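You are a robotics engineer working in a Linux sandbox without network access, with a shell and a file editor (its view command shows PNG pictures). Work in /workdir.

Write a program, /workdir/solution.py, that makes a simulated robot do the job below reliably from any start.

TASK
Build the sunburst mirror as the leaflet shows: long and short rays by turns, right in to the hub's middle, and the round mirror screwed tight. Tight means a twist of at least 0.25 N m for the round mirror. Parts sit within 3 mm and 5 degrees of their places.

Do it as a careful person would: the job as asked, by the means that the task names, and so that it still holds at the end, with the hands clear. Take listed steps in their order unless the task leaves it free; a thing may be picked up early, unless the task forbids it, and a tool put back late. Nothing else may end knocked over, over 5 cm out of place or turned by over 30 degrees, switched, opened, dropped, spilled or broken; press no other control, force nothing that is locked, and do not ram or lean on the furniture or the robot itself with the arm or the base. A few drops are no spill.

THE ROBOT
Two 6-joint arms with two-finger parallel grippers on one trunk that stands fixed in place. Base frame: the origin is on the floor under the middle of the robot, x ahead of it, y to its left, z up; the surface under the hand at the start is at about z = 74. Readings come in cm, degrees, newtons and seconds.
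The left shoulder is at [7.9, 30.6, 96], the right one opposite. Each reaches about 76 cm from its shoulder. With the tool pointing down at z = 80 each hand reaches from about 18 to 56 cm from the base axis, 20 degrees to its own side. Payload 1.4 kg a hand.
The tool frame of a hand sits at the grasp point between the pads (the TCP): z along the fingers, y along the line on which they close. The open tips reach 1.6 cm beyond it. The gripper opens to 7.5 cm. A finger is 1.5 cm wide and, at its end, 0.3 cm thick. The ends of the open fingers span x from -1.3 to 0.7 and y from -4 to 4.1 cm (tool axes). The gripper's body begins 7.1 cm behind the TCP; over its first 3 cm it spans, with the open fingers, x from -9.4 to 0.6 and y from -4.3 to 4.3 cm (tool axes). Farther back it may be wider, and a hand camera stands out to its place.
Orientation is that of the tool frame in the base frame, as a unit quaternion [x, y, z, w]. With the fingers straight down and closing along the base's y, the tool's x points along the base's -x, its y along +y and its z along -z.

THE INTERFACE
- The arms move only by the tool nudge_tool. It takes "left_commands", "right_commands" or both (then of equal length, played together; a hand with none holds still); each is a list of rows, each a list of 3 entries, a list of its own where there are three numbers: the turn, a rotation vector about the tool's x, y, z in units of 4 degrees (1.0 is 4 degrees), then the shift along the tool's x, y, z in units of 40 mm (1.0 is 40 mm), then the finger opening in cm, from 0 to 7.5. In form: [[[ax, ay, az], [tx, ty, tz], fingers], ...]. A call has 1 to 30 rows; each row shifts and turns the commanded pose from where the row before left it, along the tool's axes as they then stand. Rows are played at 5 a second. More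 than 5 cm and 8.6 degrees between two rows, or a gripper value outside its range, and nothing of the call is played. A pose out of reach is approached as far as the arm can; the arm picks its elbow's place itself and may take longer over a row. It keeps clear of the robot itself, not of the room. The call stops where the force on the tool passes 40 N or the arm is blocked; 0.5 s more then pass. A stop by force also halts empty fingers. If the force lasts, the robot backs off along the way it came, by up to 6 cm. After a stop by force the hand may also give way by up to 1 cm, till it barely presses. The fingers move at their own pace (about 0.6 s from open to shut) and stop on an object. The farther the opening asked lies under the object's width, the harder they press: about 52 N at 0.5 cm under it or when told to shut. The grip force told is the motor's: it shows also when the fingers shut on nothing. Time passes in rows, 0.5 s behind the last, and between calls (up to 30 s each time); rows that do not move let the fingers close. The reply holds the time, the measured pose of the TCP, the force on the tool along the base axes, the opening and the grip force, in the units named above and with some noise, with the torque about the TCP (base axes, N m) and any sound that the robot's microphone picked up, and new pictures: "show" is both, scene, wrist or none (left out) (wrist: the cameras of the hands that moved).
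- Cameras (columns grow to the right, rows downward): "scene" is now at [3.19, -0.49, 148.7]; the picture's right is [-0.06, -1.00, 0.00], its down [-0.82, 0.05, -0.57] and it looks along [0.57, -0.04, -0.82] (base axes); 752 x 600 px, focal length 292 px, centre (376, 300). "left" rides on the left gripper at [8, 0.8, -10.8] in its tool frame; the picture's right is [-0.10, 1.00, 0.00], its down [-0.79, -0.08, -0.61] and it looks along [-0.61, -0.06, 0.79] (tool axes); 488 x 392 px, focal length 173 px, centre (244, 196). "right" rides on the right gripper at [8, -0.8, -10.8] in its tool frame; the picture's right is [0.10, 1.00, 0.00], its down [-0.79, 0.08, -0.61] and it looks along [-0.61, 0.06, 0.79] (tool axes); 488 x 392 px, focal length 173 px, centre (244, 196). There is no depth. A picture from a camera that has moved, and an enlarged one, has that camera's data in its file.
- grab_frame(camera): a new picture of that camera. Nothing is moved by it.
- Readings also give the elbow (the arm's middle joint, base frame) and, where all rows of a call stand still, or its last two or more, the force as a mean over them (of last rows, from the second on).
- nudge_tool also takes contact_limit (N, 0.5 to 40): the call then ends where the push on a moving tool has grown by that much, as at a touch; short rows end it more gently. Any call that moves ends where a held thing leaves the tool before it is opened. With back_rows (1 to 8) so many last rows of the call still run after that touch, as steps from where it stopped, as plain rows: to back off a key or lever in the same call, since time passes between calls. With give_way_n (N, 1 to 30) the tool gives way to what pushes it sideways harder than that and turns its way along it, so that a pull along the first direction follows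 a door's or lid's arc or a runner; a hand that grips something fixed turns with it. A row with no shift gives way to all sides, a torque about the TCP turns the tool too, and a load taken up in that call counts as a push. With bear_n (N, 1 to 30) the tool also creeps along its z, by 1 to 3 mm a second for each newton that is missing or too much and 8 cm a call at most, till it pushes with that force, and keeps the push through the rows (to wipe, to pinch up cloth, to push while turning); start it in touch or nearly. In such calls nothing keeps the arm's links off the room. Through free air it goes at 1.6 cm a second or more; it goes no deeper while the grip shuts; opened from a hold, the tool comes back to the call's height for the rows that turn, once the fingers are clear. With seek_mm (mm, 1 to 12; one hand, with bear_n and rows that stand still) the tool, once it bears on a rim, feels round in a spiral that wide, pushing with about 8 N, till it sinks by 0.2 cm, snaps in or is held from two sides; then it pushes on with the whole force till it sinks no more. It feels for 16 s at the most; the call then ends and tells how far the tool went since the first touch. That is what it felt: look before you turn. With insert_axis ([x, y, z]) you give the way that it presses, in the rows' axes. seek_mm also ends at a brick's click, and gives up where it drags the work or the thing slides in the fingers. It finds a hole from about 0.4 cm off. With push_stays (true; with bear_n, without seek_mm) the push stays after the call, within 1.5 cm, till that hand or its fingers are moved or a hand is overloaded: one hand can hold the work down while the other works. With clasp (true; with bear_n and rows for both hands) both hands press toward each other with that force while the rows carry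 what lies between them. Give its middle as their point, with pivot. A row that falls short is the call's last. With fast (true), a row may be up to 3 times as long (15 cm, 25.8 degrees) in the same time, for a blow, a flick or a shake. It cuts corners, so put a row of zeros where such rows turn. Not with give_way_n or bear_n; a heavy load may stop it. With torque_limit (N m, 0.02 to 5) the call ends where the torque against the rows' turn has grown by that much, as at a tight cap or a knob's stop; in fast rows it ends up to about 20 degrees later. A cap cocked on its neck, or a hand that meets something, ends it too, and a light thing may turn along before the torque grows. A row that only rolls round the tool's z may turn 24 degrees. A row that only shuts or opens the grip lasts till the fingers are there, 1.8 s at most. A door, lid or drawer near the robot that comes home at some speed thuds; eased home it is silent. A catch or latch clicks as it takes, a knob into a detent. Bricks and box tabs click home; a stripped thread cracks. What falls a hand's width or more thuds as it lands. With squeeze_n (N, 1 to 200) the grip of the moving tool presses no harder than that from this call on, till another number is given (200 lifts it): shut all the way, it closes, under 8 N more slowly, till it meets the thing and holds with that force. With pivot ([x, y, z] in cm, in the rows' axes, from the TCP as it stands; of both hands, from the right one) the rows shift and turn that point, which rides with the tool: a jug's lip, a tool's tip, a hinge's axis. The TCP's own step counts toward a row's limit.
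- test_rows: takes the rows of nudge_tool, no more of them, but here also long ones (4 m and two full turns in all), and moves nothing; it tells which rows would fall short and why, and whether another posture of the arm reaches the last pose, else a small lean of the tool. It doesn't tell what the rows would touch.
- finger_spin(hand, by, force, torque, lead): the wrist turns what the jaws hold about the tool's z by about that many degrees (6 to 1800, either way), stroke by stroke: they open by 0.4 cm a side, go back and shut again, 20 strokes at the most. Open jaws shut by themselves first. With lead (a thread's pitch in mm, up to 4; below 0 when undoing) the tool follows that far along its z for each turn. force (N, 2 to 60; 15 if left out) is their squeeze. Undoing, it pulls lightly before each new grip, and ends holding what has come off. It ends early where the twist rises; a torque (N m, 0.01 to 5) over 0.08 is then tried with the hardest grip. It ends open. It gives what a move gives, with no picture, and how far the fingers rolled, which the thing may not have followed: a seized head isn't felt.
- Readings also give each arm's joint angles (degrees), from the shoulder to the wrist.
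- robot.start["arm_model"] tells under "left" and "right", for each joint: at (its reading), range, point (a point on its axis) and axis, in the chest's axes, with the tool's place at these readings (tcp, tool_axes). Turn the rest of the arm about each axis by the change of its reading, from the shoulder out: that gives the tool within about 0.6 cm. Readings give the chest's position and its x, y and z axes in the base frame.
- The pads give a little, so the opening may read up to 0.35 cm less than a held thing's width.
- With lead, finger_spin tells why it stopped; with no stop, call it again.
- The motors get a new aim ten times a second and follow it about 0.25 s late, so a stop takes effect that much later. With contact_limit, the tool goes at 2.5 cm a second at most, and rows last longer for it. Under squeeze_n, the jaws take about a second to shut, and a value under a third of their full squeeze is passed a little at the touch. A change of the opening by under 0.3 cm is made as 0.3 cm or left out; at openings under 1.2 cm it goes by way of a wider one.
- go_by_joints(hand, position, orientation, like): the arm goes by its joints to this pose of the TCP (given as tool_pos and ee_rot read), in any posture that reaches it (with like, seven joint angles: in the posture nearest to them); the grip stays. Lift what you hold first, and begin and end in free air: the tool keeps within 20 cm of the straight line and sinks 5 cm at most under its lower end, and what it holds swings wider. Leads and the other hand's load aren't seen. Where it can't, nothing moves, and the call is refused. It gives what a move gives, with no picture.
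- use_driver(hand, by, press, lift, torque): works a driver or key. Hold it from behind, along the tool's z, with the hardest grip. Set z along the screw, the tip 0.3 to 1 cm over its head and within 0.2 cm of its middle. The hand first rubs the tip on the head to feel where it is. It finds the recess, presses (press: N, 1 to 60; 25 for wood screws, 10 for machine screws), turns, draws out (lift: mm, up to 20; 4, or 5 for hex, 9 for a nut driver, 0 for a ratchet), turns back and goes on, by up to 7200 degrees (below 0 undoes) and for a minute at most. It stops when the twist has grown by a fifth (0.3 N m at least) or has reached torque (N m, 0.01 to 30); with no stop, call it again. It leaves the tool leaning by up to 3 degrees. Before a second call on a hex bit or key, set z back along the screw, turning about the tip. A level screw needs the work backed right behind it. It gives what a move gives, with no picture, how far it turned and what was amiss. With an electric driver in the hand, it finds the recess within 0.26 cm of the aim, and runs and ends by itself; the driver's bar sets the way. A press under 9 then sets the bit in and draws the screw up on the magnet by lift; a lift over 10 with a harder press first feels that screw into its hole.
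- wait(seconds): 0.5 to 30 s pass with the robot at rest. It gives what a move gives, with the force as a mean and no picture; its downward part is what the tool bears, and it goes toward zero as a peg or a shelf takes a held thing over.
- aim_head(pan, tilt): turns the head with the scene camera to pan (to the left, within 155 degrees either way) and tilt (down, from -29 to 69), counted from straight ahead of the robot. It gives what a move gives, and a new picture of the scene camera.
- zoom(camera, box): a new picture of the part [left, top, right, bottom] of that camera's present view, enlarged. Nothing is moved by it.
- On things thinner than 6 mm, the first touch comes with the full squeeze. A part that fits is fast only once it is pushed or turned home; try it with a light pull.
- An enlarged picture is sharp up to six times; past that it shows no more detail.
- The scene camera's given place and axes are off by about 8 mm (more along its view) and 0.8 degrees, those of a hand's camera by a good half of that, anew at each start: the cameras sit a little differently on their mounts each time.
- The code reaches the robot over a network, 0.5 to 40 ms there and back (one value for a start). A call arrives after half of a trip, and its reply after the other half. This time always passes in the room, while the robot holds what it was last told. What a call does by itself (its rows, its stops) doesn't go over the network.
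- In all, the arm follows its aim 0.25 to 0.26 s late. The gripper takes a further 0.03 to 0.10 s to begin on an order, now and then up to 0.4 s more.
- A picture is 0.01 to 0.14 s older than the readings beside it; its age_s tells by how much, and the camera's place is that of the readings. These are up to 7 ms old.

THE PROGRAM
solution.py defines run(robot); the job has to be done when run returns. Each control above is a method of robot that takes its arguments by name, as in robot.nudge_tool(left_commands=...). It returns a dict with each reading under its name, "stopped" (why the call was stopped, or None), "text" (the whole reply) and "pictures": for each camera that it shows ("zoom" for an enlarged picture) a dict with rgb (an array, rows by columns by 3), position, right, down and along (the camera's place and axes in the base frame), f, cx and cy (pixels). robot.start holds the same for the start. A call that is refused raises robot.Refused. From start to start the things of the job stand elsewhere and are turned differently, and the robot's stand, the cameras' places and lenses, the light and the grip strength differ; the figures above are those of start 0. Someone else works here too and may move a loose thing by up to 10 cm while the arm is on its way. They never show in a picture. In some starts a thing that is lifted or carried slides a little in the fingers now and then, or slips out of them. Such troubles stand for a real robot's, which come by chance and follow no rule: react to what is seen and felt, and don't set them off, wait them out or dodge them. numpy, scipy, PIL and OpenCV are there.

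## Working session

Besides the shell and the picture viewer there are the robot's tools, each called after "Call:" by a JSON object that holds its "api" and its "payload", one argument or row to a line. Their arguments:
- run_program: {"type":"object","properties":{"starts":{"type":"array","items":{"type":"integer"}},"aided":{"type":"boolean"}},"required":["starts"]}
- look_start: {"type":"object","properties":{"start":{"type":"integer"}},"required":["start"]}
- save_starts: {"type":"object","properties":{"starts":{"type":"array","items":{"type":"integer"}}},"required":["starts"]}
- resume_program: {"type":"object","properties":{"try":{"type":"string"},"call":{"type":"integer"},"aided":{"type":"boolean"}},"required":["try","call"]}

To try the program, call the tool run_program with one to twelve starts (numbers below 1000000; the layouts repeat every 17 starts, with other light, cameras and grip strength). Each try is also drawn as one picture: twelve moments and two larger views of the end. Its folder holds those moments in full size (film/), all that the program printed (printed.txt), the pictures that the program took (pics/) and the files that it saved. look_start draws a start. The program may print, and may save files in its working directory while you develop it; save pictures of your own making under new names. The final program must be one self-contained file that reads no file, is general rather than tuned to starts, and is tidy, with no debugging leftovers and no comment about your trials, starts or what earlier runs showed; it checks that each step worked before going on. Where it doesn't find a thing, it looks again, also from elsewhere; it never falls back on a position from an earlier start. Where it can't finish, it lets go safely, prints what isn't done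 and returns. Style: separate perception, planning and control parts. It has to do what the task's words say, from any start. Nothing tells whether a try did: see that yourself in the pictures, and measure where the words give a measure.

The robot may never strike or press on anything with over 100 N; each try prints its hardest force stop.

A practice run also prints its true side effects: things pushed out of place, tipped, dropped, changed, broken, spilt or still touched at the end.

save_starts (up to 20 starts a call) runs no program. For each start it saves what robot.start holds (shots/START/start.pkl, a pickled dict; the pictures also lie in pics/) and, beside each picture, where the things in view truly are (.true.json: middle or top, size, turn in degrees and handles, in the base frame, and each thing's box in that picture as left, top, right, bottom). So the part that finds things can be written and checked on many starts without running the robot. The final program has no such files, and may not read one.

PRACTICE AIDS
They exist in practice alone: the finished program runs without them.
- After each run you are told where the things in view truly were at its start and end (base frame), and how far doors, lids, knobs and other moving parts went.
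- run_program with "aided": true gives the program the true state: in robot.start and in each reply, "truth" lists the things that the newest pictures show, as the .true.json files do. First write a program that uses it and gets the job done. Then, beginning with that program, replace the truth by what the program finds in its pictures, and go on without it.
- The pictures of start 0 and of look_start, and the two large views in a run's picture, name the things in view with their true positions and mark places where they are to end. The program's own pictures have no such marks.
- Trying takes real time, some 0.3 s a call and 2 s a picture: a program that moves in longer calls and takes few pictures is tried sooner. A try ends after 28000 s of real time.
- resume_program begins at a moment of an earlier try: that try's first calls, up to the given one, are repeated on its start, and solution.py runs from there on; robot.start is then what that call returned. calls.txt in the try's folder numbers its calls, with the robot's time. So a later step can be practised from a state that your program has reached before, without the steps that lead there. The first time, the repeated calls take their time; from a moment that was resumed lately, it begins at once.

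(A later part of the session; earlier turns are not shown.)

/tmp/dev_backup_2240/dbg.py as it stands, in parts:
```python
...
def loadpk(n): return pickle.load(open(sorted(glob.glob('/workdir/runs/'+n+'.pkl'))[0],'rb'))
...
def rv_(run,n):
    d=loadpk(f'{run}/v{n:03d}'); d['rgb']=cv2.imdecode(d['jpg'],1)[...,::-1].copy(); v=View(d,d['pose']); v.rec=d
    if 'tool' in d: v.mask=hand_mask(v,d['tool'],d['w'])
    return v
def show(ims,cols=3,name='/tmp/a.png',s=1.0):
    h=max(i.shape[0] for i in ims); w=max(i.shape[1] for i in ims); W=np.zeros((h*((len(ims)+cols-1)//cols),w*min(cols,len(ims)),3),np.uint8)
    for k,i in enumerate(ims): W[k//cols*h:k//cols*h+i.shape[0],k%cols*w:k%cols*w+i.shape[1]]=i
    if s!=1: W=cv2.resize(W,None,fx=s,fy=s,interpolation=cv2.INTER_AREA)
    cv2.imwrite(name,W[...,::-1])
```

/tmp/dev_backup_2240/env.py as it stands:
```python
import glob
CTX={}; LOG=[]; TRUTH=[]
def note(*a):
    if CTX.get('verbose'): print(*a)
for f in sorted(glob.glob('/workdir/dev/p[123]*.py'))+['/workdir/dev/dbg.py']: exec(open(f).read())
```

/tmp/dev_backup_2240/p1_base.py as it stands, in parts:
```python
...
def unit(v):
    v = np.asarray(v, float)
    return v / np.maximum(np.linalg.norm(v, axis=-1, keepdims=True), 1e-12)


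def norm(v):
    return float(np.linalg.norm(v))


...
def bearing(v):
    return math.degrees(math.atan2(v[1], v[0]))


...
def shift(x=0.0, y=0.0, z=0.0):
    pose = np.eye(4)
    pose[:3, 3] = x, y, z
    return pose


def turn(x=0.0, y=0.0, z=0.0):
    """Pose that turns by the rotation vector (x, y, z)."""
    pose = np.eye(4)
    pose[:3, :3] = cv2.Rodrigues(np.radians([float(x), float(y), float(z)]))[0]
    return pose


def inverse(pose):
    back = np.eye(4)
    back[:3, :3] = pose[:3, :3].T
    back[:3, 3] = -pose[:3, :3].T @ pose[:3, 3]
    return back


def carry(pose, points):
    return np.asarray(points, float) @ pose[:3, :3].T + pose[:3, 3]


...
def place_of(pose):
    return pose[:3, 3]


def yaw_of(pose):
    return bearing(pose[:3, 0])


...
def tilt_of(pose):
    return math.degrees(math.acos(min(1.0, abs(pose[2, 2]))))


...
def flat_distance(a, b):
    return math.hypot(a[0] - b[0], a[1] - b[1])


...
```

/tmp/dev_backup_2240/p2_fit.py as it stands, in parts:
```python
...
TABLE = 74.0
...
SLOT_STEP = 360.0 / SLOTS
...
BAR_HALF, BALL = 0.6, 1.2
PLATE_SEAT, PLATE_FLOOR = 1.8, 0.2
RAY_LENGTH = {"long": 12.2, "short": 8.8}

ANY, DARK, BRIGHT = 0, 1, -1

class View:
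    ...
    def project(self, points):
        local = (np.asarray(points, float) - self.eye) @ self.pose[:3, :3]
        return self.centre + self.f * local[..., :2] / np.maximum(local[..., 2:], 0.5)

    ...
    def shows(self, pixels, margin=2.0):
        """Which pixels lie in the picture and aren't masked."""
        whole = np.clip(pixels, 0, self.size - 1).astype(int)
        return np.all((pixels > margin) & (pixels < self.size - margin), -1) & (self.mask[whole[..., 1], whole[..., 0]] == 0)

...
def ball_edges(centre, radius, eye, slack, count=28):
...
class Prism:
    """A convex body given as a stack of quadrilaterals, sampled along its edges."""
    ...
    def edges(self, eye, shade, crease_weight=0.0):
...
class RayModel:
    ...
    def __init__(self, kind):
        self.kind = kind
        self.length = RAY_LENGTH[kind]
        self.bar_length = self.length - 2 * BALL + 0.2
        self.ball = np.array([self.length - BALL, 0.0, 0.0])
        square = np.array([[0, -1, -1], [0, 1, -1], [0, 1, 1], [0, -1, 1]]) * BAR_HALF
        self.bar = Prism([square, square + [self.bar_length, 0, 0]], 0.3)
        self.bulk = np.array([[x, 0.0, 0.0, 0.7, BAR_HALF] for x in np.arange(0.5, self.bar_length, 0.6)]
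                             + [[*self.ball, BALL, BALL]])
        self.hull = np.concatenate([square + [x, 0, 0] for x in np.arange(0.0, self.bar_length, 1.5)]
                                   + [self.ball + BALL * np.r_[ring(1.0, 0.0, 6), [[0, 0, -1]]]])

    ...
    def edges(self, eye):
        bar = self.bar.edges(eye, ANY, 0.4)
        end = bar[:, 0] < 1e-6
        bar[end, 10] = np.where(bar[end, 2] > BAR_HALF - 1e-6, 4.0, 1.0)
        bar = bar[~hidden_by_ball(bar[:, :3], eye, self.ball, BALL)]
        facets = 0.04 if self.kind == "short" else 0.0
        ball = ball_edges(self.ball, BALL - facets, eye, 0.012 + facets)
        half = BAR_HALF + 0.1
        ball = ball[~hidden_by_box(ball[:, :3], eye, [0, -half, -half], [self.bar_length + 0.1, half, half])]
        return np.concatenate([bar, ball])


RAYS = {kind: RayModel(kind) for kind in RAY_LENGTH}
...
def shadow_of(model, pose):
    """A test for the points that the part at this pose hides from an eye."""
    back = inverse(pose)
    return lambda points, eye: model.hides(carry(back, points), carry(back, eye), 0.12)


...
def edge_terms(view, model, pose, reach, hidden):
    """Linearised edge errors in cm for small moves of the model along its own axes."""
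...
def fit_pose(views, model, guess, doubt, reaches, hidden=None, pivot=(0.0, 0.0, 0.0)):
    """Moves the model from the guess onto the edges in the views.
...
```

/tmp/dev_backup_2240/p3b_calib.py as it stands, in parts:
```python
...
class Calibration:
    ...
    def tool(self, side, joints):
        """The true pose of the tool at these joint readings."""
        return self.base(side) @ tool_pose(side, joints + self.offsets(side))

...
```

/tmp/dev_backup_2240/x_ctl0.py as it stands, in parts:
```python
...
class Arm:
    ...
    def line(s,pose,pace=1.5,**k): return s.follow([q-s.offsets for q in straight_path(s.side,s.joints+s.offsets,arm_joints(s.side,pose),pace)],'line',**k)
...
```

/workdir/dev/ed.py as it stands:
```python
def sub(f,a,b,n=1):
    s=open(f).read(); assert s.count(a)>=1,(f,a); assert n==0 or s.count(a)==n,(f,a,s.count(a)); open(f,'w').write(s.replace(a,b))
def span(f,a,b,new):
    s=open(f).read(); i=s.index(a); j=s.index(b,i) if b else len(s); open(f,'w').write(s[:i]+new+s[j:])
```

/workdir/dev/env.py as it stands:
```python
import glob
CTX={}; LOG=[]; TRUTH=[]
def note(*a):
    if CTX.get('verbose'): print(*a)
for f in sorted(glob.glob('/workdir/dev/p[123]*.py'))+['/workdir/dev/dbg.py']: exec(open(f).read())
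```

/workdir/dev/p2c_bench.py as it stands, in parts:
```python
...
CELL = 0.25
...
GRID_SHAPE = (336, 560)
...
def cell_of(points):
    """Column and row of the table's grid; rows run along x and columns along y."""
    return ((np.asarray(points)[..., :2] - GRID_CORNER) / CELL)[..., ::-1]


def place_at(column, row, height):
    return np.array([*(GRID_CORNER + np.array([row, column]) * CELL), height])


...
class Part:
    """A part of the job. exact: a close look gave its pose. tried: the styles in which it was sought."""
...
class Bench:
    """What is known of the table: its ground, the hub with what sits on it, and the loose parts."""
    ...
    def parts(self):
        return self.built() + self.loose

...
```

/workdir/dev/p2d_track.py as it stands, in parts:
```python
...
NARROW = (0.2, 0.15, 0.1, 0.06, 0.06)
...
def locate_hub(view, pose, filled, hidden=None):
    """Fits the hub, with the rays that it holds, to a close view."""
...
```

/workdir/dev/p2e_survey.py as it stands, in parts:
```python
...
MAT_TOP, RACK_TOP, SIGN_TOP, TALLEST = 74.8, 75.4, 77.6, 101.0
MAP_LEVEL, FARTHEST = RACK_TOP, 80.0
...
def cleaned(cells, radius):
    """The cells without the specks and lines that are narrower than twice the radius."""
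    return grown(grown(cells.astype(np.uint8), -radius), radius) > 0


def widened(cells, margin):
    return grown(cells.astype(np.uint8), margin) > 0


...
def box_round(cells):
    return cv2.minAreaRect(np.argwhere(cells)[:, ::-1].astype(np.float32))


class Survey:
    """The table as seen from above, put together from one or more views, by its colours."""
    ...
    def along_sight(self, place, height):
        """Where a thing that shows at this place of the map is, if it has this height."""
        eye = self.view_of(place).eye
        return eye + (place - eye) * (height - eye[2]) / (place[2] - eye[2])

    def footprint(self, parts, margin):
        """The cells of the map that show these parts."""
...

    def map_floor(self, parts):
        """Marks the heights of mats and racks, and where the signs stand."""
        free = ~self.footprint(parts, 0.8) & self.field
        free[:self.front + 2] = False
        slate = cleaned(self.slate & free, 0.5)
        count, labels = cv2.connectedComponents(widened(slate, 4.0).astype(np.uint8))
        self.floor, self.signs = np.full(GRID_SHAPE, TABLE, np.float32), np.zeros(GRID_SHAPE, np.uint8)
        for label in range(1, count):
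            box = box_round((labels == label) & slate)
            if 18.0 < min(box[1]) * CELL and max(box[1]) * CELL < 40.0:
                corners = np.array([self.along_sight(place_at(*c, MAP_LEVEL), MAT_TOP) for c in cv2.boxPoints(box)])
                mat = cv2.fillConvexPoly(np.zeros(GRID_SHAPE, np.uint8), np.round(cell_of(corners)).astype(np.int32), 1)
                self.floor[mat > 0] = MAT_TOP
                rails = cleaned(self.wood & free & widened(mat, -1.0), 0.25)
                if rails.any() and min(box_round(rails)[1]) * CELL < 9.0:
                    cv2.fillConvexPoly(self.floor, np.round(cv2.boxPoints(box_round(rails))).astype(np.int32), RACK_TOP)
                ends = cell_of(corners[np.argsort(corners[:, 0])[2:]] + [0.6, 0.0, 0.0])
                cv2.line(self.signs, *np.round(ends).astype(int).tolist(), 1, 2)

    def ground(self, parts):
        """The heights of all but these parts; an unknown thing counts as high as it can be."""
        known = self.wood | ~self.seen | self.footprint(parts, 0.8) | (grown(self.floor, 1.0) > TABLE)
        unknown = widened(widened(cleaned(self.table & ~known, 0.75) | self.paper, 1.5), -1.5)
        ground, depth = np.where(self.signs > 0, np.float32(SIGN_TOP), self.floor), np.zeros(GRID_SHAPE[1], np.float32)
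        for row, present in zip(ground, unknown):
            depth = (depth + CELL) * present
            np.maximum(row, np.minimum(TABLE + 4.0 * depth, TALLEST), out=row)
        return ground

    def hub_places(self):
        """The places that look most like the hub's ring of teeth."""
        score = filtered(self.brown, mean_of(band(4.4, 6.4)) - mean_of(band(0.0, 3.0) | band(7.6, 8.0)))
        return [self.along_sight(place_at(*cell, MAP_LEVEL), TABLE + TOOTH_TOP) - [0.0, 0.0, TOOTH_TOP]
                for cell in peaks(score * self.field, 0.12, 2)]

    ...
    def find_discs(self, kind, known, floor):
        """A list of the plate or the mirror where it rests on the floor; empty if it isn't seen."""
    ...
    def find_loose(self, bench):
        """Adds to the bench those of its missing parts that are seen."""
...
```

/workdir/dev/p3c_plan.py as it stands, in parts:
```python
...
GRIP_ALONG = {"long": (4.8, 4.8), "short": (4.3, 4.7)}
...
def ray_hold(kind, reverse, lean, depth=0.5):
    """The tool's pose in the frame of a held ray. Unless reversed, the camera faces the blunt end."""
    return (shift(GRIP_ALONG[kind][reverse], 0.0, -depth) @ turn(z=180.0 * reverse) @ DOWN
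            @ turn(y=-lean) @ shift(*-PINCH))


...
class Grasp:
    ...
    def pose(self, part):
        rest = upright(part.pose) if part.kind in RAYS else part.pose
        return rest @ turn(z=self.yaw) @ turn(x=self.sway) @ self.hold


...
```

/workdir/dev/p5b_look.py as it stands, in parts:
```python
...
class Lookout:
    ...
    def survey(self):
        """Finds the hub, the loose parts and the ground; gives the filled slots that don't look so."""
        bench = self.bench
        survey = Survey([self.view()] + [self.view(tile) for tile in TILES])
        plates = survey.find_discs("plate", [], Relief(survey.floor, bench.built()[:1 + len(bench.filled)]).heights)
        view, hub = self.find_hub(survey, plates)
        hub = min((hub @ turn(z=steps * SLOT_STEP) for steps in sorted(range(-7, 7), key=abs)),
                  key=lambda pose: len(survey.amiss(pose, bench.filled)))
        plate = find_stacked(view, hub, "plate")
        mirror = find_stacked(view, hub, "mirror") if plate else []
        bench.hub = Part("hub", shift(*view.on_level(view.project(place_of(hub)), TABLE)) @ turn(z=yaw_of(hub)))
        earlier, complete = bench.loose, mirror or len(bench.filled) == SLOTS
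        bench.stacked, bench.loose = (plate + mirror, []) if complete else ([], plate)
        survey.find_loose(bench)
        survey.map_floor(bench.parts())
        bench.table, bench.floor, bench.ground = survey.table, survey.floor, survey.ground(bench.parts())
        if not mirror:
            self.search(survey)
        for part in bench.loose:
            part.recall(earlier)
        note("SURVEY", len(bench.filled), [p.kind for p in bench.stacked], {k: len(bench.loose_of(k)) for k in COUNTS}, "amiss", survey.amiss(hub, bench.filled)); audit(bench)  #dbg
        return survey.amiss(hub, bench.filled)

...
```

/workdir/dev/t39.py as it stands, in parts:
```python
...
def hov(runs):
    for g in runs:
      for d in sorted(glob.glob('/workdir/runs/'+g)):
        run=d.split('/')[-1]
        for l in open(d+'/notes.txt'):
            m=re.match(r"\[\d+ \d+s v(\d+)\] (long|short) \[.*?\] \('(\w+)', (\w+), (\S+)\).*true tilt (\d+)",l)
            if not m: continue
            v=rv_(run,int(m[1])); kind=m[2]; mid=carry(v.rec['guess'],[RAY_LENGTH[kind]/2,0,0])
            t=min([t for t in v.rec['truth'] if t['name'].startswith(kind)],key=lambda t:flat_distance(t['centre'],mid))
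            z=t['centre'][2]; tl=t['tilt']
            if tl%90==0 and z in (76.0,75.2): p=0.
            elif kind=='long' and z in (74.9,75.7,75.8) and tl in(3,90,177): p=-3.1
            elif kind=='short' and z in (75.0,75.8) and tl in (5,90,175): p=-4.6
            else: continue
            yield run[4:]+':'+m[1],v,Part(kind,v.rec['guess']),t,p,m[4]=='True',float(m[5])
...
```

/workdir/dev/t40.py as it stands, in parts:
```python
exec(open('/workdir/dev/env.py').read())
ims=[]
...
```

View /tmp/a.png

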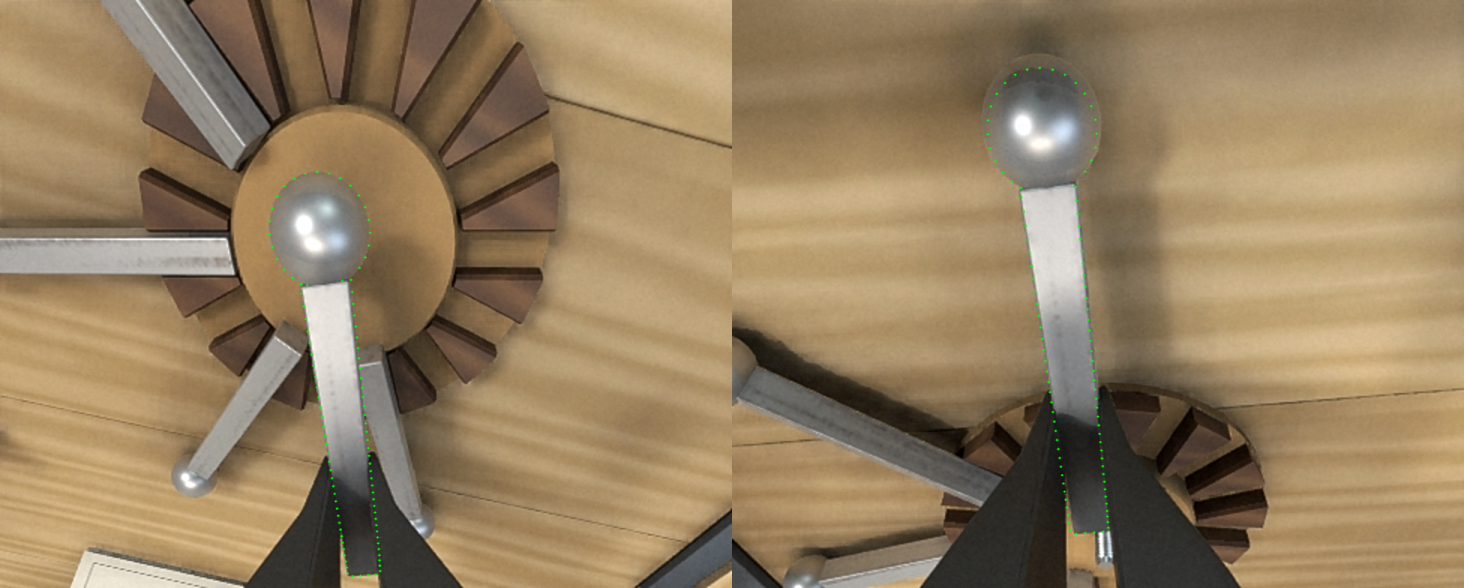

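```bash
cd /workdir/dev; cat > heldset.py <<'E'
exec(open('/workdir/dev/env.py').read())
import glob,re,sys
def helds(globs):
  for g in globs:
    for d in sorted(glob.glob('/workdir/runs/'+g)):
        run=d.split('/')[-1]; style=None
        for l in open(d+'/notes.txt'):
            m=re.match(r"\[\d+ \d+s v(\d+)\] (long|short|plate|mirror) \[.*?\] \('(\w+)', (\w+), (\S+)\) (\S+)",l)
            if m: style=(m[2],m[4]=='True',float(m[5]),float(m[6])); k=0
            m=re.match(r"\[\d+ \d+s v(\d+)\]    held \[.*?\] (\S+) \d+ hub \[.*?\] (\S+)",l)
            if not m or style[0] not in RAYS: continue
            v=rv_(run,int(m[1])); T=v.rec['truth']; k+=1
            h=[t for t in T if 'hub' in t['name']]; q=[t for t in T if t['name'].startswith(style[0]) and norm(np.subtract(t['centre'],place_of(v.rec['tool'])))<3.5]
            if h and q: yield run[4:]+':'+m[1],v,style,k,h[0],min(q,key=lambda t:norm(np.subtract(t['centre'],place_of(v.rec['tool'])))),float(m[2]),float(m[3])
def filled_of(v,h):
    F={}
    for t in v.rec['truth']:
        if 'ray' in t['name'] and t['centre'][2]==75.2 and t['tilt']%90==0 and flat_distance(t['centre'],h['centre'])<10.5:
            F[round((bearing(np.subtract(t['centre'],h['centre']))-h['yaw'])/SLOT_STEP)%14]=t['name'].split()[0]
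    return F
E
cat > t41.py <<'E'
exec(open('/workdir/dev/heldset.py').read())
R={}; n=0
for name,v,st,k,h,t,rs,hs in helds(['036_*','031_*']):
    if t['tilt']%90!=0 or hs<.8 or st[3]!=0: continue
    kind=st[0]; M=RAYS[kind]; H=shift(*h['centre'][:2],74)@turn(z=h['yaw']); F=filled_of(v,h)
    p=shift(*t['centre'])@turn(z=t['yaw'])@shift(-M.length/2)
    best=None
    for off in (0,.5):
        hub=locate_hub(v,H@turn(z=off*SLOT_STEP),{} if off else F,shadow_of(M,p))
        if best is None or hub.support>best.support: best=hub
        if hub.support>.8: break
    if best.support<.78: continue
    D=best.pose@inverse(shift(*h['centre'][:2],74)@turn(z=yaw_of(best.pose))); p=D@p
    f=fit_pose([v],M,p,[.3,.3,.001,1,.001,1],(0.3,)+NARROW,None,(M.length/2,0,0))
    eye=carry(inverse(f.pose),v.eye); tab=M.edges(eye); keep=v.shows(v.project(carry(f.pose,tab[:,:3])),4.0); tab=tab[keep]
    slope,err,clear,noise,w=edge_terms(v,M,f.pose,0.1,None); ok=clear>.3
    side=(np.abs(tab[:,3])>.999)&(tab[:,0]<M.bar_length)&(w==1); ball=np.abs(np.linalg.norm(tab[:,:3]-M.ball,axis=1)-1.18)<.05; ball&=~side; end=(tab[:,0]<1e-6)&(w==4)
    med=lambda s: np.median(err[s&ok]) if (s&ok).sum()>1 else np.nan
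    L=side&(tab[:,1]>0); Rr=side&(tab[:,1]<0); near=tab[:,0]<M.bar_length/2
    R.setdefault((kind,st[1]),[]).append([(med(L&near)+med(Rr&near))/2,(med(L&~near)+med(Rr&~near))/2,med(end),med(ball&(np.abs(tab[:,1])>.8)),med(ball&(tab[:,0]>M.ball[0]+.3)&(np.abs(tab[:,1])<.7)),(clear[ball]>.3).mean(),place_of(best.pose)[2]-74,f.support,carry(inverse(v.rec['tool'])@f.pose,[GRIP_ALONG[kind][st[1]],0,0])[2]])
np.set_printoptions(precision=3)
print('barnear barfar end ballside balltip ballclear hubz sup gripz')
for k,r in R.items(): r=np.array(r); m=np.nanmedian(r,0); print(k,len(r),'\n med',m,'\n mad',1.48*np.nanmedian(abs(r-m),0))
E
time python t41.py 2>&1 | grep -v Warn
```

```text
  R.setdefault((kind,st[1]),[]).append([(med(L&near)+med(Rr&near))/2,(med(L&~near)+med(Rr&~near))/2,med(end),med(ball&(np.abs(tab[:,1])>.8)),med(ball&(tab[:,0]>M.ball[0]+.3)&(np.abs(tab[:,1])<.7)),(clear[ball]>.3).mean(),place_of(best.pose)[2]-74,f.support,carry(inverse(v.rec['tool'])@f.pose,[GRIP_ALONG[kind][st[1]],0,0])[2]])
  ret = ret.dtype.type(ret / rcount)
  for k,r in R.items(): r=np.array(r); m=np.nanmedian(r,0); print(k,len(r),'\n med',m,'\n mad',1.48*np.nanmedian(abs(r-m),0))
barnear barfar end ballside balltip ballclear hubz sup gripz
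('long', False) 8 
 med [-0.018    nan  0.002  0.02     nan  1.    -0.077  0.983  1.062] 
 mad [0.007   nan 0.004 0.      nan 0.    0.099 0.025 0.052]
('long', True) 8 
 med [   nan -0.027  0.003  0.001  0.002  0.977 -0.134  0.793  1.087] 
 mad [  nan 0.002 0.012 0.008 0.006 0.034 0.018 0.105 0.157]
('short', False) 24 
 med [-0.015    nan  0.       nan  0.027  1.     0.012  0.933  1.121] 
 mad [0.013   nan 0.002   nan 0.028 0.    0.069 0.071 0.235]
('short', True) 17 
 med [   nan -0.011  0.     0.03   0.012  0.833 -0.128  0.756  1.283] 
 mad [  nan 0.006 0.002 0.017 0.02  0.062 0.059 0.023 0.16 ]
real	0m37.843s
user	0m36.840s
sys	0m0.370s
```

```bash
cd /workdir/dev; grep -n "SURVEY" ../runs/036_start4/notes.txt | head -4 | cut -c1-120; cat > t42.py <<'E'
exec(open('/workdir/dev/env.py').read())
import sys
def resurvey(run,n):
    S=Survey([rv_(run,k) for k in range(n-4,n)]); b=Bench(); place=S.hub_places()[0]; b.hub=Part('hub',shift(*place))
    b.loose=S.find_discs('plate',[],S.floor); f0=S.floor.copy(); S.find_loose(b); S.map_floor(b.parts()); return S,b,f0
if __name__=='__main__':
  ims=[]
  for a in sys.argv[1:]:
    run,n=a.split(':'); S,b,f0=resurvey(run,int(n)); im=S.dbg[3].astype(np.uint8).copy()
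    im=cv2.resize(im,None,fx=3,fy=3,interpolation=cv2.INTER_CUBIC)
    for g,c in ((f0,(255,0,255)),(S.floor,(0,255,0))):
        for lv in (74.5,75.2): cv2.drawContours(im,cv2.findContours(cv2.resize((g>lv).astype(np.uint8),None,fx=3,fy=3,interpolation=0),0,1)[0],-1,c,1)
    ims.append(im[:620,250:1600][::-1,::-1].copy())
  show(ims,1)
E
python t42.py 036_start4:4 036_start6:4
```

```text
11:[8 11s v4] SURVEY 0 [] {'long': 7, 'short': 7, 'plate': 1, 'mirror': 1} amiss []
42:[53 101s v29] SURVEY 0 [] {'long': 7, 'short': 7, 'plate': 1, 'mirror': 1} amiss []
57:[69 127s v35] SURVEY 0 [] {'long': 7, 'short': 7, 'plate': 1, 'mirror': 1} amiss []
88:[114 221s v60] SURVEY 0 [] {'long': 7, 'short': 7, 'plate': 1, 'mirror': 1} amiss []
```

View /tmp/a.png

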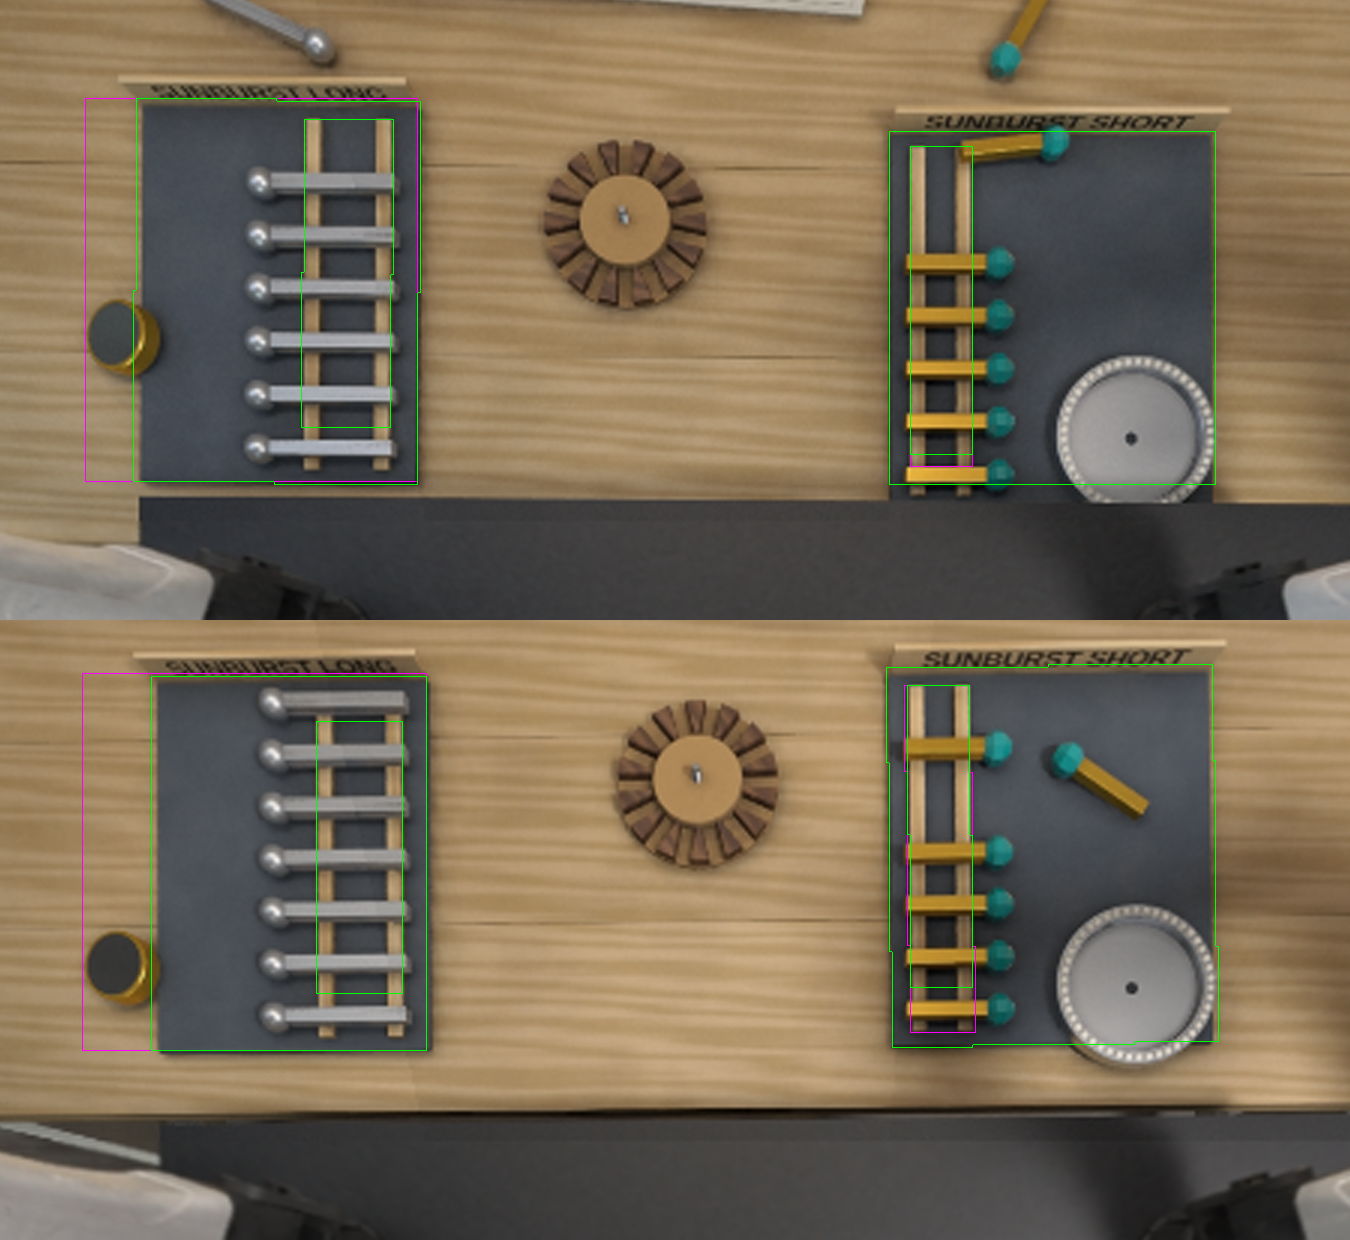

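```bash
cd /workdir/dev; cat > ins.py <<'E'
import sys,glob,re,numpy as np
np.set_printoptions(precision=2,suppress=True,linewidth=200)
vec=lambda s:[np.array(x.split(),float) for x in re.findall(r'\[([-\d\s.e+]+)\]',s.split('] ',1)[1])]
for g in sys.argv[1:]:
  for d in sorted(glob.glob('/workdir/runs/'+g)):
    rows=[];cur=None
    for l in open(d+'/notes.txt'):
        b=l.split('] ',1)[1]
        if b.startswith('SLOT'): cur=dict(n=0,ins=None,end=None,gap=None,t=l.split()[2][:-1],rev=0,hub=None,ok=1); rows.append(cur)
        if cur is None: continue
        if re.match(r'long \[|short \[',b): cur['rev']='True' in b; cur['k']=b[0]
        if b.startswith('     off') and cur['end'] is None: cur['n']+=1
        if b.startswith('   held') and cur['end'] is None: cur['hub']=vec(l)[1]; cur['hs']=float(b.split()[-2])
        if b.startswith('     in') and cur['ins'] is None: cur['ins']=vec(l)[0]
        if b.startswith('     end'): cur['end']=vec(l)[0]
        if b.startswith('    seat') and cur['gap'] is None: cur['gap']=vec(l)[0][0]
        if b.startswith('TROUBLE') and cur['gap'] is None or "isn't in its slot" in b: cur['ok']=0
    R=[r for r in rows if r['ins'] is not None and r['end'] is not None]
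    f=lambda k:' '.join('%.0f'%(100*x) for x in k)
    print('==',d.split('/')[-1],len(rows),'ok',''.join(str(r['ok']) for r in rows),'\n kind',' '.join(r['k']+'r'*r['rev']+str(r['n']) for r in R),'\n y',f([r['ins'][1]+1.3*np.sin(np.radians(r['ins'][5])) for r in R]),'\n z',f([r['ins'][2] for r in R]),'\n hubmove',f([np.hypot(*r['hub'][:2]) for r in R]),'\n hubsup',f([r['hs'] for r in R]),'\n endx',f([r['end'][0] for r in R]),'\n gap',f([r['gap'] if r['gap'] is not None else 9 for r in R]))
E
python ins.py '036_start[256]'; cat > kf.py <<'E'
exec(open('/workdir/dev/env.py').read())
import sys
for run in sys.argv[1:]:
    L=loadpk(run+'/log'); S=np.array([np.where(abs(e['run'])>1,e['surprise'],np.nan) for e in L if e['tag']=='roam'])
    print(run,'surprise mean',np.nanmean(S,0),'std',np.nanstd(S,0),'max',np.nanmax(abs(S),0))
    N=[e for e in L if e['tag']=='settle']; print('  settles',len(N),'taps %.1f'%np.mean([e['n'] for e in N]),'unsettled',sum(abs(e['err']/e['tol']).max()>1.3 for e in N))
    D=np.array([[e['goal']-e['q0'][1],e['q'][1]-e['goal']] for e in L if e['tag']=='dip']); print('  dips',len(D),'over',np.percentile(D[:,1],[0,10,50,90,100]))
E
python kf.py 036_start2 036_start5 036_start6
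```

```text
== 036_start2 14 ok 11111111111111 
 kind l6 l2 lr2 lr3 lr3 l4 l3 s2 s2 s3 s2 sr3 sr2 sr5 
 y 2 -3 -2 1 -1 -4 3 -2 4 -4 4 1 -3 -3 
 z -0 -4 -6 7 4 28 33 -15 -11 6 -13 -6 4 -0 
 hubmove 14 16 20 12 10 5 4 17 11 8 5 11 13 17 
 hubsup 97 95 88 88 94 90 90 89 86 89 83 92 82 81 
 endx -17 -3 -19 -14 -7 8 9 7 -3 -8 21 -22 -25 -16 
 gap -4 -2 -6 -2 -0 -3 -0 -2 -2 3 -4 -1 -2 -2
== 036_start5 15 ok 111110111111111 
 kind l3 l2 l3 l4 l3 lr3 lr3 s2 s4 s2 s3 sr3 sr2 s3 
 y -0 -6 -5 -1 -3 4 -4 6 -2 -18 -1 4 2 7 
 z 8 -7 6 16 -5 4 -2 -26 8 32 -1 -0 -7 22 
 hubmove 8 13 17 10 8 11 16 16 13 6 10 7 9 10 
 hubsup 97 98 92 99 89 94 93 81 91 84 96 88 92 84 
 endx -3 -11 -1 14 9 -15 -13 -13 9 -11 16 -13 -11 24 
 gap -2 -9 -7 -1 -1 -3 0 -1 11 -2 -5 -2 -3 -1
== 036_start6 20 ok 11101010101111110111 
 kind l3 l2 l2 l4 l3 l3 lr4 l3 lr4 lr6 s2 s3 s3 s2 sr3 l3 l1 l2 lr2 
 y -7 31 -36 7 -0 -3 28 2 -31 7 -4 2 3 0 10 -1 -6 -5 1 
 z -4 14 -11 27 2 -1 -19 9 -6 6 -15 17 -13 2 -5 2 29 -48 -6 
 hubmove 14 10 10 9 16 15 15 9 9 14 8 5 5 12 20 11 11 6 17 
 hubsup 93 96 93 75 86 79 81 84 79 82 82 76 92 72 81 76 73 76 83 
 endx 10 8 -30 1 -6 -7 -35 -2 -51 -12 -11 10 -2 1 -26 -15 4 39 -16 
 gap 21 -1 90 -4 -2 -4 20 -9 75 -3 1 16 -1 -4 -1 -5 -2 -1 10
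036_start2 surprise mean [-0.02  0.05  0.05  0.03 -0.04  0.01] std [0.17 0.23 0.38 0.3  0.2  0.19] max [0.52 0.59 1.15 0.78 0.52 0.49]
  settles 53 taps 2.8 unsettled 10
  dips 19 over [-0.64 -0.29  0.21  0.54  0.64]
036_start5 surprise mean [ 0.01  0.08  0.05  0.04  0.02 -0.01] std [0.15 0.25 0.47 0.33 0.2  0.17] max [0.49 1.14 2.35 1.35 0.55 0.65]
  settles 59 taps 2.4 unsettled 5
  dips 16 over [-0.13  0.01  0.21  0.51  0.6 ]
036_start6 surprise mean [-0.    0.08  0.07  0.04 -0.03  0.01] std [0.18 0.33 0.57 0.35 0.24 0.25] max [0.49 1.61 2.65 1.13 0.69 1.15]
  settles 62 taps 2.7 unsettled 4
  dips 21 over [-0.49 -0.14  0.24  0.66  1.08]
```

```bash
cd /workdir/dev; cat > t43.py <<'E'
exec(open('/workdir/dev/heldset.py').read())
n=0
for name,v,st,k,h,t,rs,hs in helds(sys.argv[1:]):
    kind,rev,lean,sway=st; tool=v.rec['tool']; nom=tool@inverse(ray_hold(kind,rev,lean)); M=RAYS[kind]
    d=carry(inverse(nom),t['centre'])-[M.length/2,0,0]; n+=1
    if abs(d[2])>.5 or (k>1 and 4<t['tilt']%90<86): print(name,kind[0],int(rev),lean,'k',k,'d',d.round(1),'tilt',t['tilt'],'nomtilt %.0f'%tilt_of(nom),'sup',rs,'w',v.rec['w'])
print(n)
E
python t43.py '031_*' '036_*' | awk '{printf "%s | ", $0; if (NR%2==0) print ""}' | sed 's/  */ /g' | head -30
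```

```text
start0:122 s 1 0.0 k 2 d [ 0.1 -0.1 -0.2] tilt 5 nomtilt 0 sup 0.81 w 1.09 | start0:123 s 1 0.0 k 3 d [ 0. -0.2 -0.1] tilt 5 nomtilt 1 sup 0.8 w 1.09 | 
start1:147 s 0 21.0 k 3 d [-0.1 -1. -0.5] tilt 2 nomtilt 0 sup 0.96 w 1.08 | start1:182 l 0 21.0 k 6 d [ 1.4 -0.8 -0.5] tilt 3 nomtilt 2 sup 0.75 w 1.08 | 
start1:183 l 0 21.0 k 7 d [ 1.3 -0.8 -0.5] tilt 3 nomtilt 2 sup 0.95 w 1.08 | start1:202 l 0 26.0 k 2 d [ 1.3 -0.8 0.1] tilt 6 nomtilt 0 sup 0.9 w 1.1 | 
start1:203 l 0 26.0 k 3 d [ 1.4 -0.8 0.3] tilt 6 nomtilt 0 sup 0.92 w 1.09 | start1:257 l 0 -10.0 k 2 d [ 0.3 -1.3 -0.5] tilt 6 nomtilt 1 sup 0.96 w 1.09 | 
start1:340 l 0 15.0 k 2 d [ 1.2 -1.3 -0.7] tilt 6 nomtilt 2 sup 0.97 w 1.08 | start1:341 l 0 15.0 k 3 d [ 1.1 -1.3 -0.8] tilt 2 nomtilt 8 sup 1.0 w 1.08 | 
start1:342 l 0 15.0 k 4 d [ 1.1 -1.5 -0.7] tilt 2 nomtilt 8 sup 0.89 w 1.08 | start1:351 l 0 -20.0 k 2 d [ 0.1 -1.3 -0.2] tilt 7 nomtilt 0 sup 0.89 w 1.1 | 
start1:352 l 0 -20.0 k 3 d [ 0.1 -1.1 -0.3] tilt 7 nomtilt 0 sup 0.89 w 1.1 | start1:353 l 0 -20.0 k 4 d [ 0.1 -1.2 -0.3] tilt 7 nomtilt 0 sup 0.87 w 1.1 | 
start1:354 l 0 -20.0 k 5 d [ 0.1 -1.3 -0.3] tilt 7 nomtilt 0 sup 0.87 w 1.1 | start1:355 l 0 -20.0 k 6 d [ 0.1 -1.2 -0.3] tilt 7 nomtilt 0 sup 0.87 w 1.1 | 
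start1:356 l 0 -20.0 k 7 d [ 0.1 -1.3 -0.3] tilt 7 nomtilt 0 sup 0.89 w 1.1 | start1:357 l 0 -20.0 k 8 d [ 0.1 -1.2 -0.3] tilt 7 nomtilt 0 sup 0.89 w 1.1 | 
start1:358 l 0 -20.0 k 9 d [ 0.1 -1.3 -0.3] tilt 7 nomtilt 0 sup 0.89 w 1.1 | start1:359 l 0 -20.0 k 10 d [ 0.1 -1.2 -0.3] tilt 7 nomtilt 0 sup 0.87 w 1.1 | 
start1:360 l 0 -20.0 k 11 d [ 0.1 -1.2 -0.3] tilt 7 nomtilt 0 sup 0.85 w 1.1 | start1:361 l 0 -20.0 k 12 d [ 0. -1.2 -0.3] tilt 7 nomtilt 0 sup 0.89 w 1.1 | 
start1:362 l 0 -20.0 k 13 d [ 0. -1.2 -0.3] tilt 7 nomtilt 0 sup 0.89 w 1.1 | start1:382 l 0 21.0 k 4 d [1. 0.9 0.6] tilt 3 nomtilt 1 sup 0.82 w 1.1 | 
start1:397 l 0 8.0 k 2 d [ 0.6 0.7 -0.5] tilt 2 nomtilt 3 sup 1.0 w 1.08 | start3:106 l 0 0.0 k 1 d [ 0.7 -0.9 0.8] tilt 2 nomtilt 0 sup 0.86 w 1.12 | 
start3:107 l 0 0.0 k 2 d [ 0.6 -1. 0.8] tilt 3 nomtilt 1 sup 0.9 w 1.12 | start3:108 l 0 0.0 k 3 d [ 0.7 -0.9 0.9] tilt 3 nomtilt 1 sup 0.9 w 1.12 | 
start3:177 s 0 -10.0 k 2 d [ 0.1 -1. -0.1] tilt 5 nomtilt 1 sup 0.98 w 1.08 | start3:178 s 0 -10.0 k 3 d [ 0. -0.9 -0.1] tilt 5 nomtilt 0 sup 0.84 w 1.08 | 
start2:134 s 1 0.0 k 1 d [-0.7 -0.3 -1.2] tilt 31 nomtilt 34 sup 0.7 w 1.07 | start2:135 s 1 0.0 k 2 d [-0.5 -0.1 -0.8] tilt 9 nomtilt 0 sup 0.75 w 1.07 | 
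start2:136 s 1 0.0 k 3 d [-0.6 -0.1 -0.7] tilt 8 nomtilt 12 sup 0.75 w 1.07 | start2:137 s 1 0.0 k 4 d [-0.6 -0.1 -0.7] tilt 8 nomtilt 13 sup 0.8 w 1.07 | 
start2:138 s 1 0.0 k 5 d [-0.6 -0.2 -0.7] tilt 8 nomtilt 8 sup 0.79 w 1.07 | start2:139 s 1 0.0 k 6 d [-0.6 -0.3 -0.6] tilt 8 nomtilt 9 sup 0.8 w 1.07 | 
start4:82 l 0 0.0 k 4 d [ 0.5 -0.1 0.2] tilt 5 nomtilt 2 sup 0.82 w 1.09 | start4:106 l 0 0.0 k 4 d [ 0.1 -0.6 0.3] tilt 6 nomtilt 1 sup 0.88 w 1.09 | 
start4:113 l 1 0.0 k 2 d [-0. 0.5 -0. ] tilt 10 nomtilt 7 sup 0.92 w 1.09 | start4:127 l 1 0.0 k 2 d [ 0.3 0.2 -0.1] tilt 6 nomtilt 2 sup 0.92 w 1.09 | 
start4:128 l 1 0.0 k 3 d [ 0.2 0.3 -0.1] tilt 5 nomtilt 3 sup 1.0 w 1.09 | start4:194 s 0 15.0 k 5 d [-0.5 0. 0.3] tilt 6 nomtilt 6 sup 0.87 w 1.09 | 
start4:292 s 1 15.0 k 1 d [0. 0.7 0.6] tilt 7 nomtilt 8 sup 0.75 w 1.09 | start4:337 s 1 15.0 k 1 d [-0.1 0.6 0.6] tilt 7 nomtilt 8 sup 0.71 w 1.12 | 
start4:404 s 1 15.0 k 2 d [0.1 0.4 0.2] tilt 5 nomtilt 6 sup 0.74 w 1.09 | start4:441 l 0 8.0 k 1 d [0.3 0.4 0.8] tilt 4 nomtilt 1 sup 0.85 w 1.12 | 
start4:442 l 0 8.0 k 2 d [0.3 0.4 0.7] tilt 3 nomtilt 1 sup 0.76 w 1.12 | start4:443 l 0 8.0 k 3 d [0.5 0.4 0.7] tilt 3 nomtilt 0 sup 0.75 w 1.12 | 
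start4:444 l 0 8.0 k 4 d [0.5 0.4 0.9] tilt 4 nomtilt 2 sup 0.75 w 1.12 | start4:471 l 1 -10.0 k 2 d [-0.2 0.3 -0. ] tilt 6 nomtilt 1 sup 0.89 w 1.09 | 
start4:472 l 1 -10.0 k 3 d [-0.2 0.2 -0.1] tilt 6 nomtilt 1 sup 0.89 w 1.09 | start4:473 l 1 -10.0 k 4 d [-0.2 0.2 0. ] tilt 5 nomtilt 3 sup 0.81 w 1.09 | 
start4:508 l 1 -20.0 k 4 d [-0.5 0.5 0.2] tilt 5 nomtilt 5 sup 0.82 w 1.12 | start4:538 l 1 8.0 k 2 d [-0.8 -0.6 -0.3] tilt 6 nomtilt 1 sup 0.76 w 1.09 | 
start4:539 l 1 8.0 k 3 d [-0.8 -0.6 -0.2] tilt 6 nomtilt 2 sup 0.82 w 1.09 | start5:167 s 0 15.0 k 2 d [-0.3 -0.5 -0. ] tilt 5 nomtilt 0 sup 0.98 w 1.08 | 
start5:169 s 0 15.0 k 4 d [-0.1 -0.5 0. ] tilt 5 nomtilt 0 sup 0.94 w 1.08 | start6:62 l 0 0.0 k 1 d [0.7 0.4 0.8] tilt 4 nomtilt 1 sup 0.86 w 1.1 | 
start6:63 l 0 0.0 k 2 d [0.7 0.1 0.6] tilt 4 nomtilt 0 sup 0.91 w 1.1 | start6:64 l 0 0.0 k 3 d [0.8 0.1 0.7] tilt 4 nomtilt 1 sup 0.91 w 1.1 | 
```

```bash
cd /workdir/dev; python - <<'E'
from ed import *
f='p2_fit.py'
sub(f,'''        self.bar = Prism([square, square + [self.bar_length, 0, 0]], 0.3)
''','''        bevel, self.ball_radius, self.ball_slack = RAY_LOOKS[kind]
        face = square * (1.0 - bevel / BAR_HALF)
        self.bar = Prism([face, face + [self.bar_length, 0, 0]], 0.3)
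''')
sub(f,'''RAY_LENGTH = {"long": 12.2, "short": 8.8}
''','''RAY_LENGTH = {"long": 12.2, "short": 8.8}
RAY_LOOKS = {"long": (0.021, 1.205, 0.03), "short": (0.013, 1.18, 0.05)}
''')
sub(f,"bar[end, 2] > BAR_HALF - 1e-6","bar[end, 2] > BAR_HALF - 0.05")
sub(f,'''        facets = 0.04 if self.kind == "short" else 0.0
        ball = ball_edges(self.ball, BALL - facets, eye, 0.012 + facets)
''','''        ball = ball_edges(self.ball, self.ball_radius, eye, self.ball_slack)
''')
sub(f,"        self.kind = kind\n        self.length","        self.length")
f='p2e_survey.py'
span(f,'    def map_floor(','    def ground(','''    def map_floor(self, parts):
        """Marks the heights of mats and racks, and where the signs stand."""
        top = self.field & (np.indices(GRID_SHAPE)[0] >= self.front + 2)
        slate = cleaned(self.slate & top & ~self.footprint(parts, 0.8), 0.5)
        wood = self.wood & top & ~self.footprint([part for part in parts if part.kind not in RAYS], 0.8)
        count, labels = cv2.connectedComponents(widened(slate, 4.0).astype(np.uint8))
        self.floor, self.signs = np.full(GRID_SHAPE, TABLE, np.float32), np.zeros(GRID_SHAPE, np.uint8)
        for label in range(1, count):
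            box = box_round((labels == label) & slate)
            if 18.0 < min(box[1]) * CELL and max(box[1]) * CELL < 40.0:
                corners = np.array([self.along_sight(place_at(*c, MAP_LEVEL), MAT_TOP) for c in cv2.boxPoints(box)])
                mat = cv2.fillConvexPoly(np.zeros(GRID_SHAPE, np.uint8), np.round(cell_of(corners)).astype(np.int32), 1)
                self.floor[mat > 0] = MAT_TOP
                ends = corners[np.argsort(corners[:, 0])[2:]]
                cv2.line(self.signs, *np.round(cell_of(ends + [0.6, 0.0, 0.0])).astype(int).tolist(), 1, 2)
                self.map_rack(widened(mat, -0.75), wood, unit(ends[1] - ends[0]))

    def map_rack(self, mat, wood, across):
        """Marks the rack: its two rails are the lanes along the mat that are mostly wood."""
        lanes = np.round(np.tensordot(across[:2], np.indices(GRID_SHAPE), 1)).astype(int)
        lanes -= lanes.min()
        rails = np.nonzero(np.bincount(lanes[mat], wood[mat]) * CELL > 9.0)[0]
        if len(rails) and np.ptp(rails) * CELL < 9.0:
            self.floor[mat & (lanes >= rails.min()) & (lanes <= rails.max())] = RACK_TOP

''')
f='p5b_look.py'
sub(f,'''        bench.stacked, bench.loose = (plate + mirror, []) if complete else ([], plate)
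        survey.find_loose(bench)
        survey.map_floor(bench.parts())
''','''        bench.stacked = plate + mirror if complete else []
        for _ in range(2):
            bench.loose = [] if complete else list(plate)
            survey.find_loose(bench)
            survey.map_floor(bench.parts())
''')
E
python t39.py; cat > t42.py <<'E'
exec(open('/workdir/dev/env.py').read())
import sys,glob,time
def resurvey(run,n):
    S=Survey([rv_(run,k) for k in range(n-4,n)]); b=Bench(); place=S.hub_places()[0]; b.hub=Part('hub',shift(*place)); F=[]
    for _ in range(2): b.loose=[]; S.find_loose(b); S.map_floor(b.parts()); F.append(S.floor.copy())
    return S,b,F[0]
if __name__=='__main__':
  ims=[]
  for d in sorted(glob.glob('/workdir/runs/0[23]*/v004.pkl')):
    run=d.split('/')[-2]
    if 'SURVEY' not in open(f'/workdir/runs/{run}/notes.txt').read(3000) or 'side' in rv_(run,0).rec: continue
    t0=time.time(); S,b,f0=resurvey(run,4)
    print(run,'%.1fs'%(time.time()-t0),' '.join(f'{p.kind[0]}{p.pose[2,3]:.1f}/{-math.degrees(math.asin(p.pose[2,0])):.0f}' for p in b.loose if abs(p.pose[2,3]-76)>.01 or p.kind not in RAYS),len(b.loose))
E
python t42.py; ls /workdir/runs | tr '\n' ' ' | cut -c1-900
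```

```text
('long', False) 20 median [0.17 0.05 0.19 0.06 0.61] mad [0.55 0.09 0.52 0.1  0.12] std [0.93 0.1  0.76 0.1  0.24]
('long', True) 12 median [ 0.51 -0.    0.55 -0.01  0.99] mad [0.46 0.29 0.41 0.22 0.13] std [0.86 0.25 0.62 0.23 0.21]
('short', False) 20 median [-0.44 -0.23 -0.47 -0.23  0.61] mad [1.13 0.14 1.02 0.13 0.12] std [2.96 0.14 2.56 0.14 0.44]
('short', True) 35 median [-1.4   0.08 -0.9  -0.    1.29] mad [1.59 0.2  1.7  0.15 0.43] std [1.25 0.21 1.49 0.18 0.32]
031_start0 5.1s p74.8/-0 s74.6/-5 m74.8/-0 16
031_start1 5.2s p74.8/-0 l75.3/-7 s76.5/10 m74.8/-0 16
031_start3 5.2s p74.8/-0 s74.6/-5 s74.6/-5 m74.8/-0 16
036_start2 5.1s p74.8/-0 l74.6/-3 l75.3/-7 s74.6/-5 m74.8/-0 16
036_start4 5.3s p74.8/-0 l74.6/-3 s74.6/-5 m74.7/0 16
036_start5 5.3s p74.8/-0 l74.6/-3 s75.4/-5 s74.6/-5 m74.8/-0 16
036_start6 5.2s p74.8/-0 s75.4/-5 s74.6/-5 m74.0/0 16
002_start9 003_start9 004_start0 005_start0 006_start11 007_start11 008_start11 009_start17 009_start18 009_start19 009_start27 010_start0 010_start17 011_start0 012_start0 013_start0 014_start0 015_start0 016_start0 017_start0 018_start0 019_start0 020_start0 021_start0 022_start0 023_start0 024_start0 025_start0 026_start0 027_start0 028_start0 029_start0 030_start34 030_start35 030_start36 030_start37 030_start38 030_start39 030_start40 030_start41 030_start42 031_start0 031_start1 031_start3 032_start1 033_start1 034_start1 035_start1 036_start2 036_start4 036_start5 036_start6 
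```

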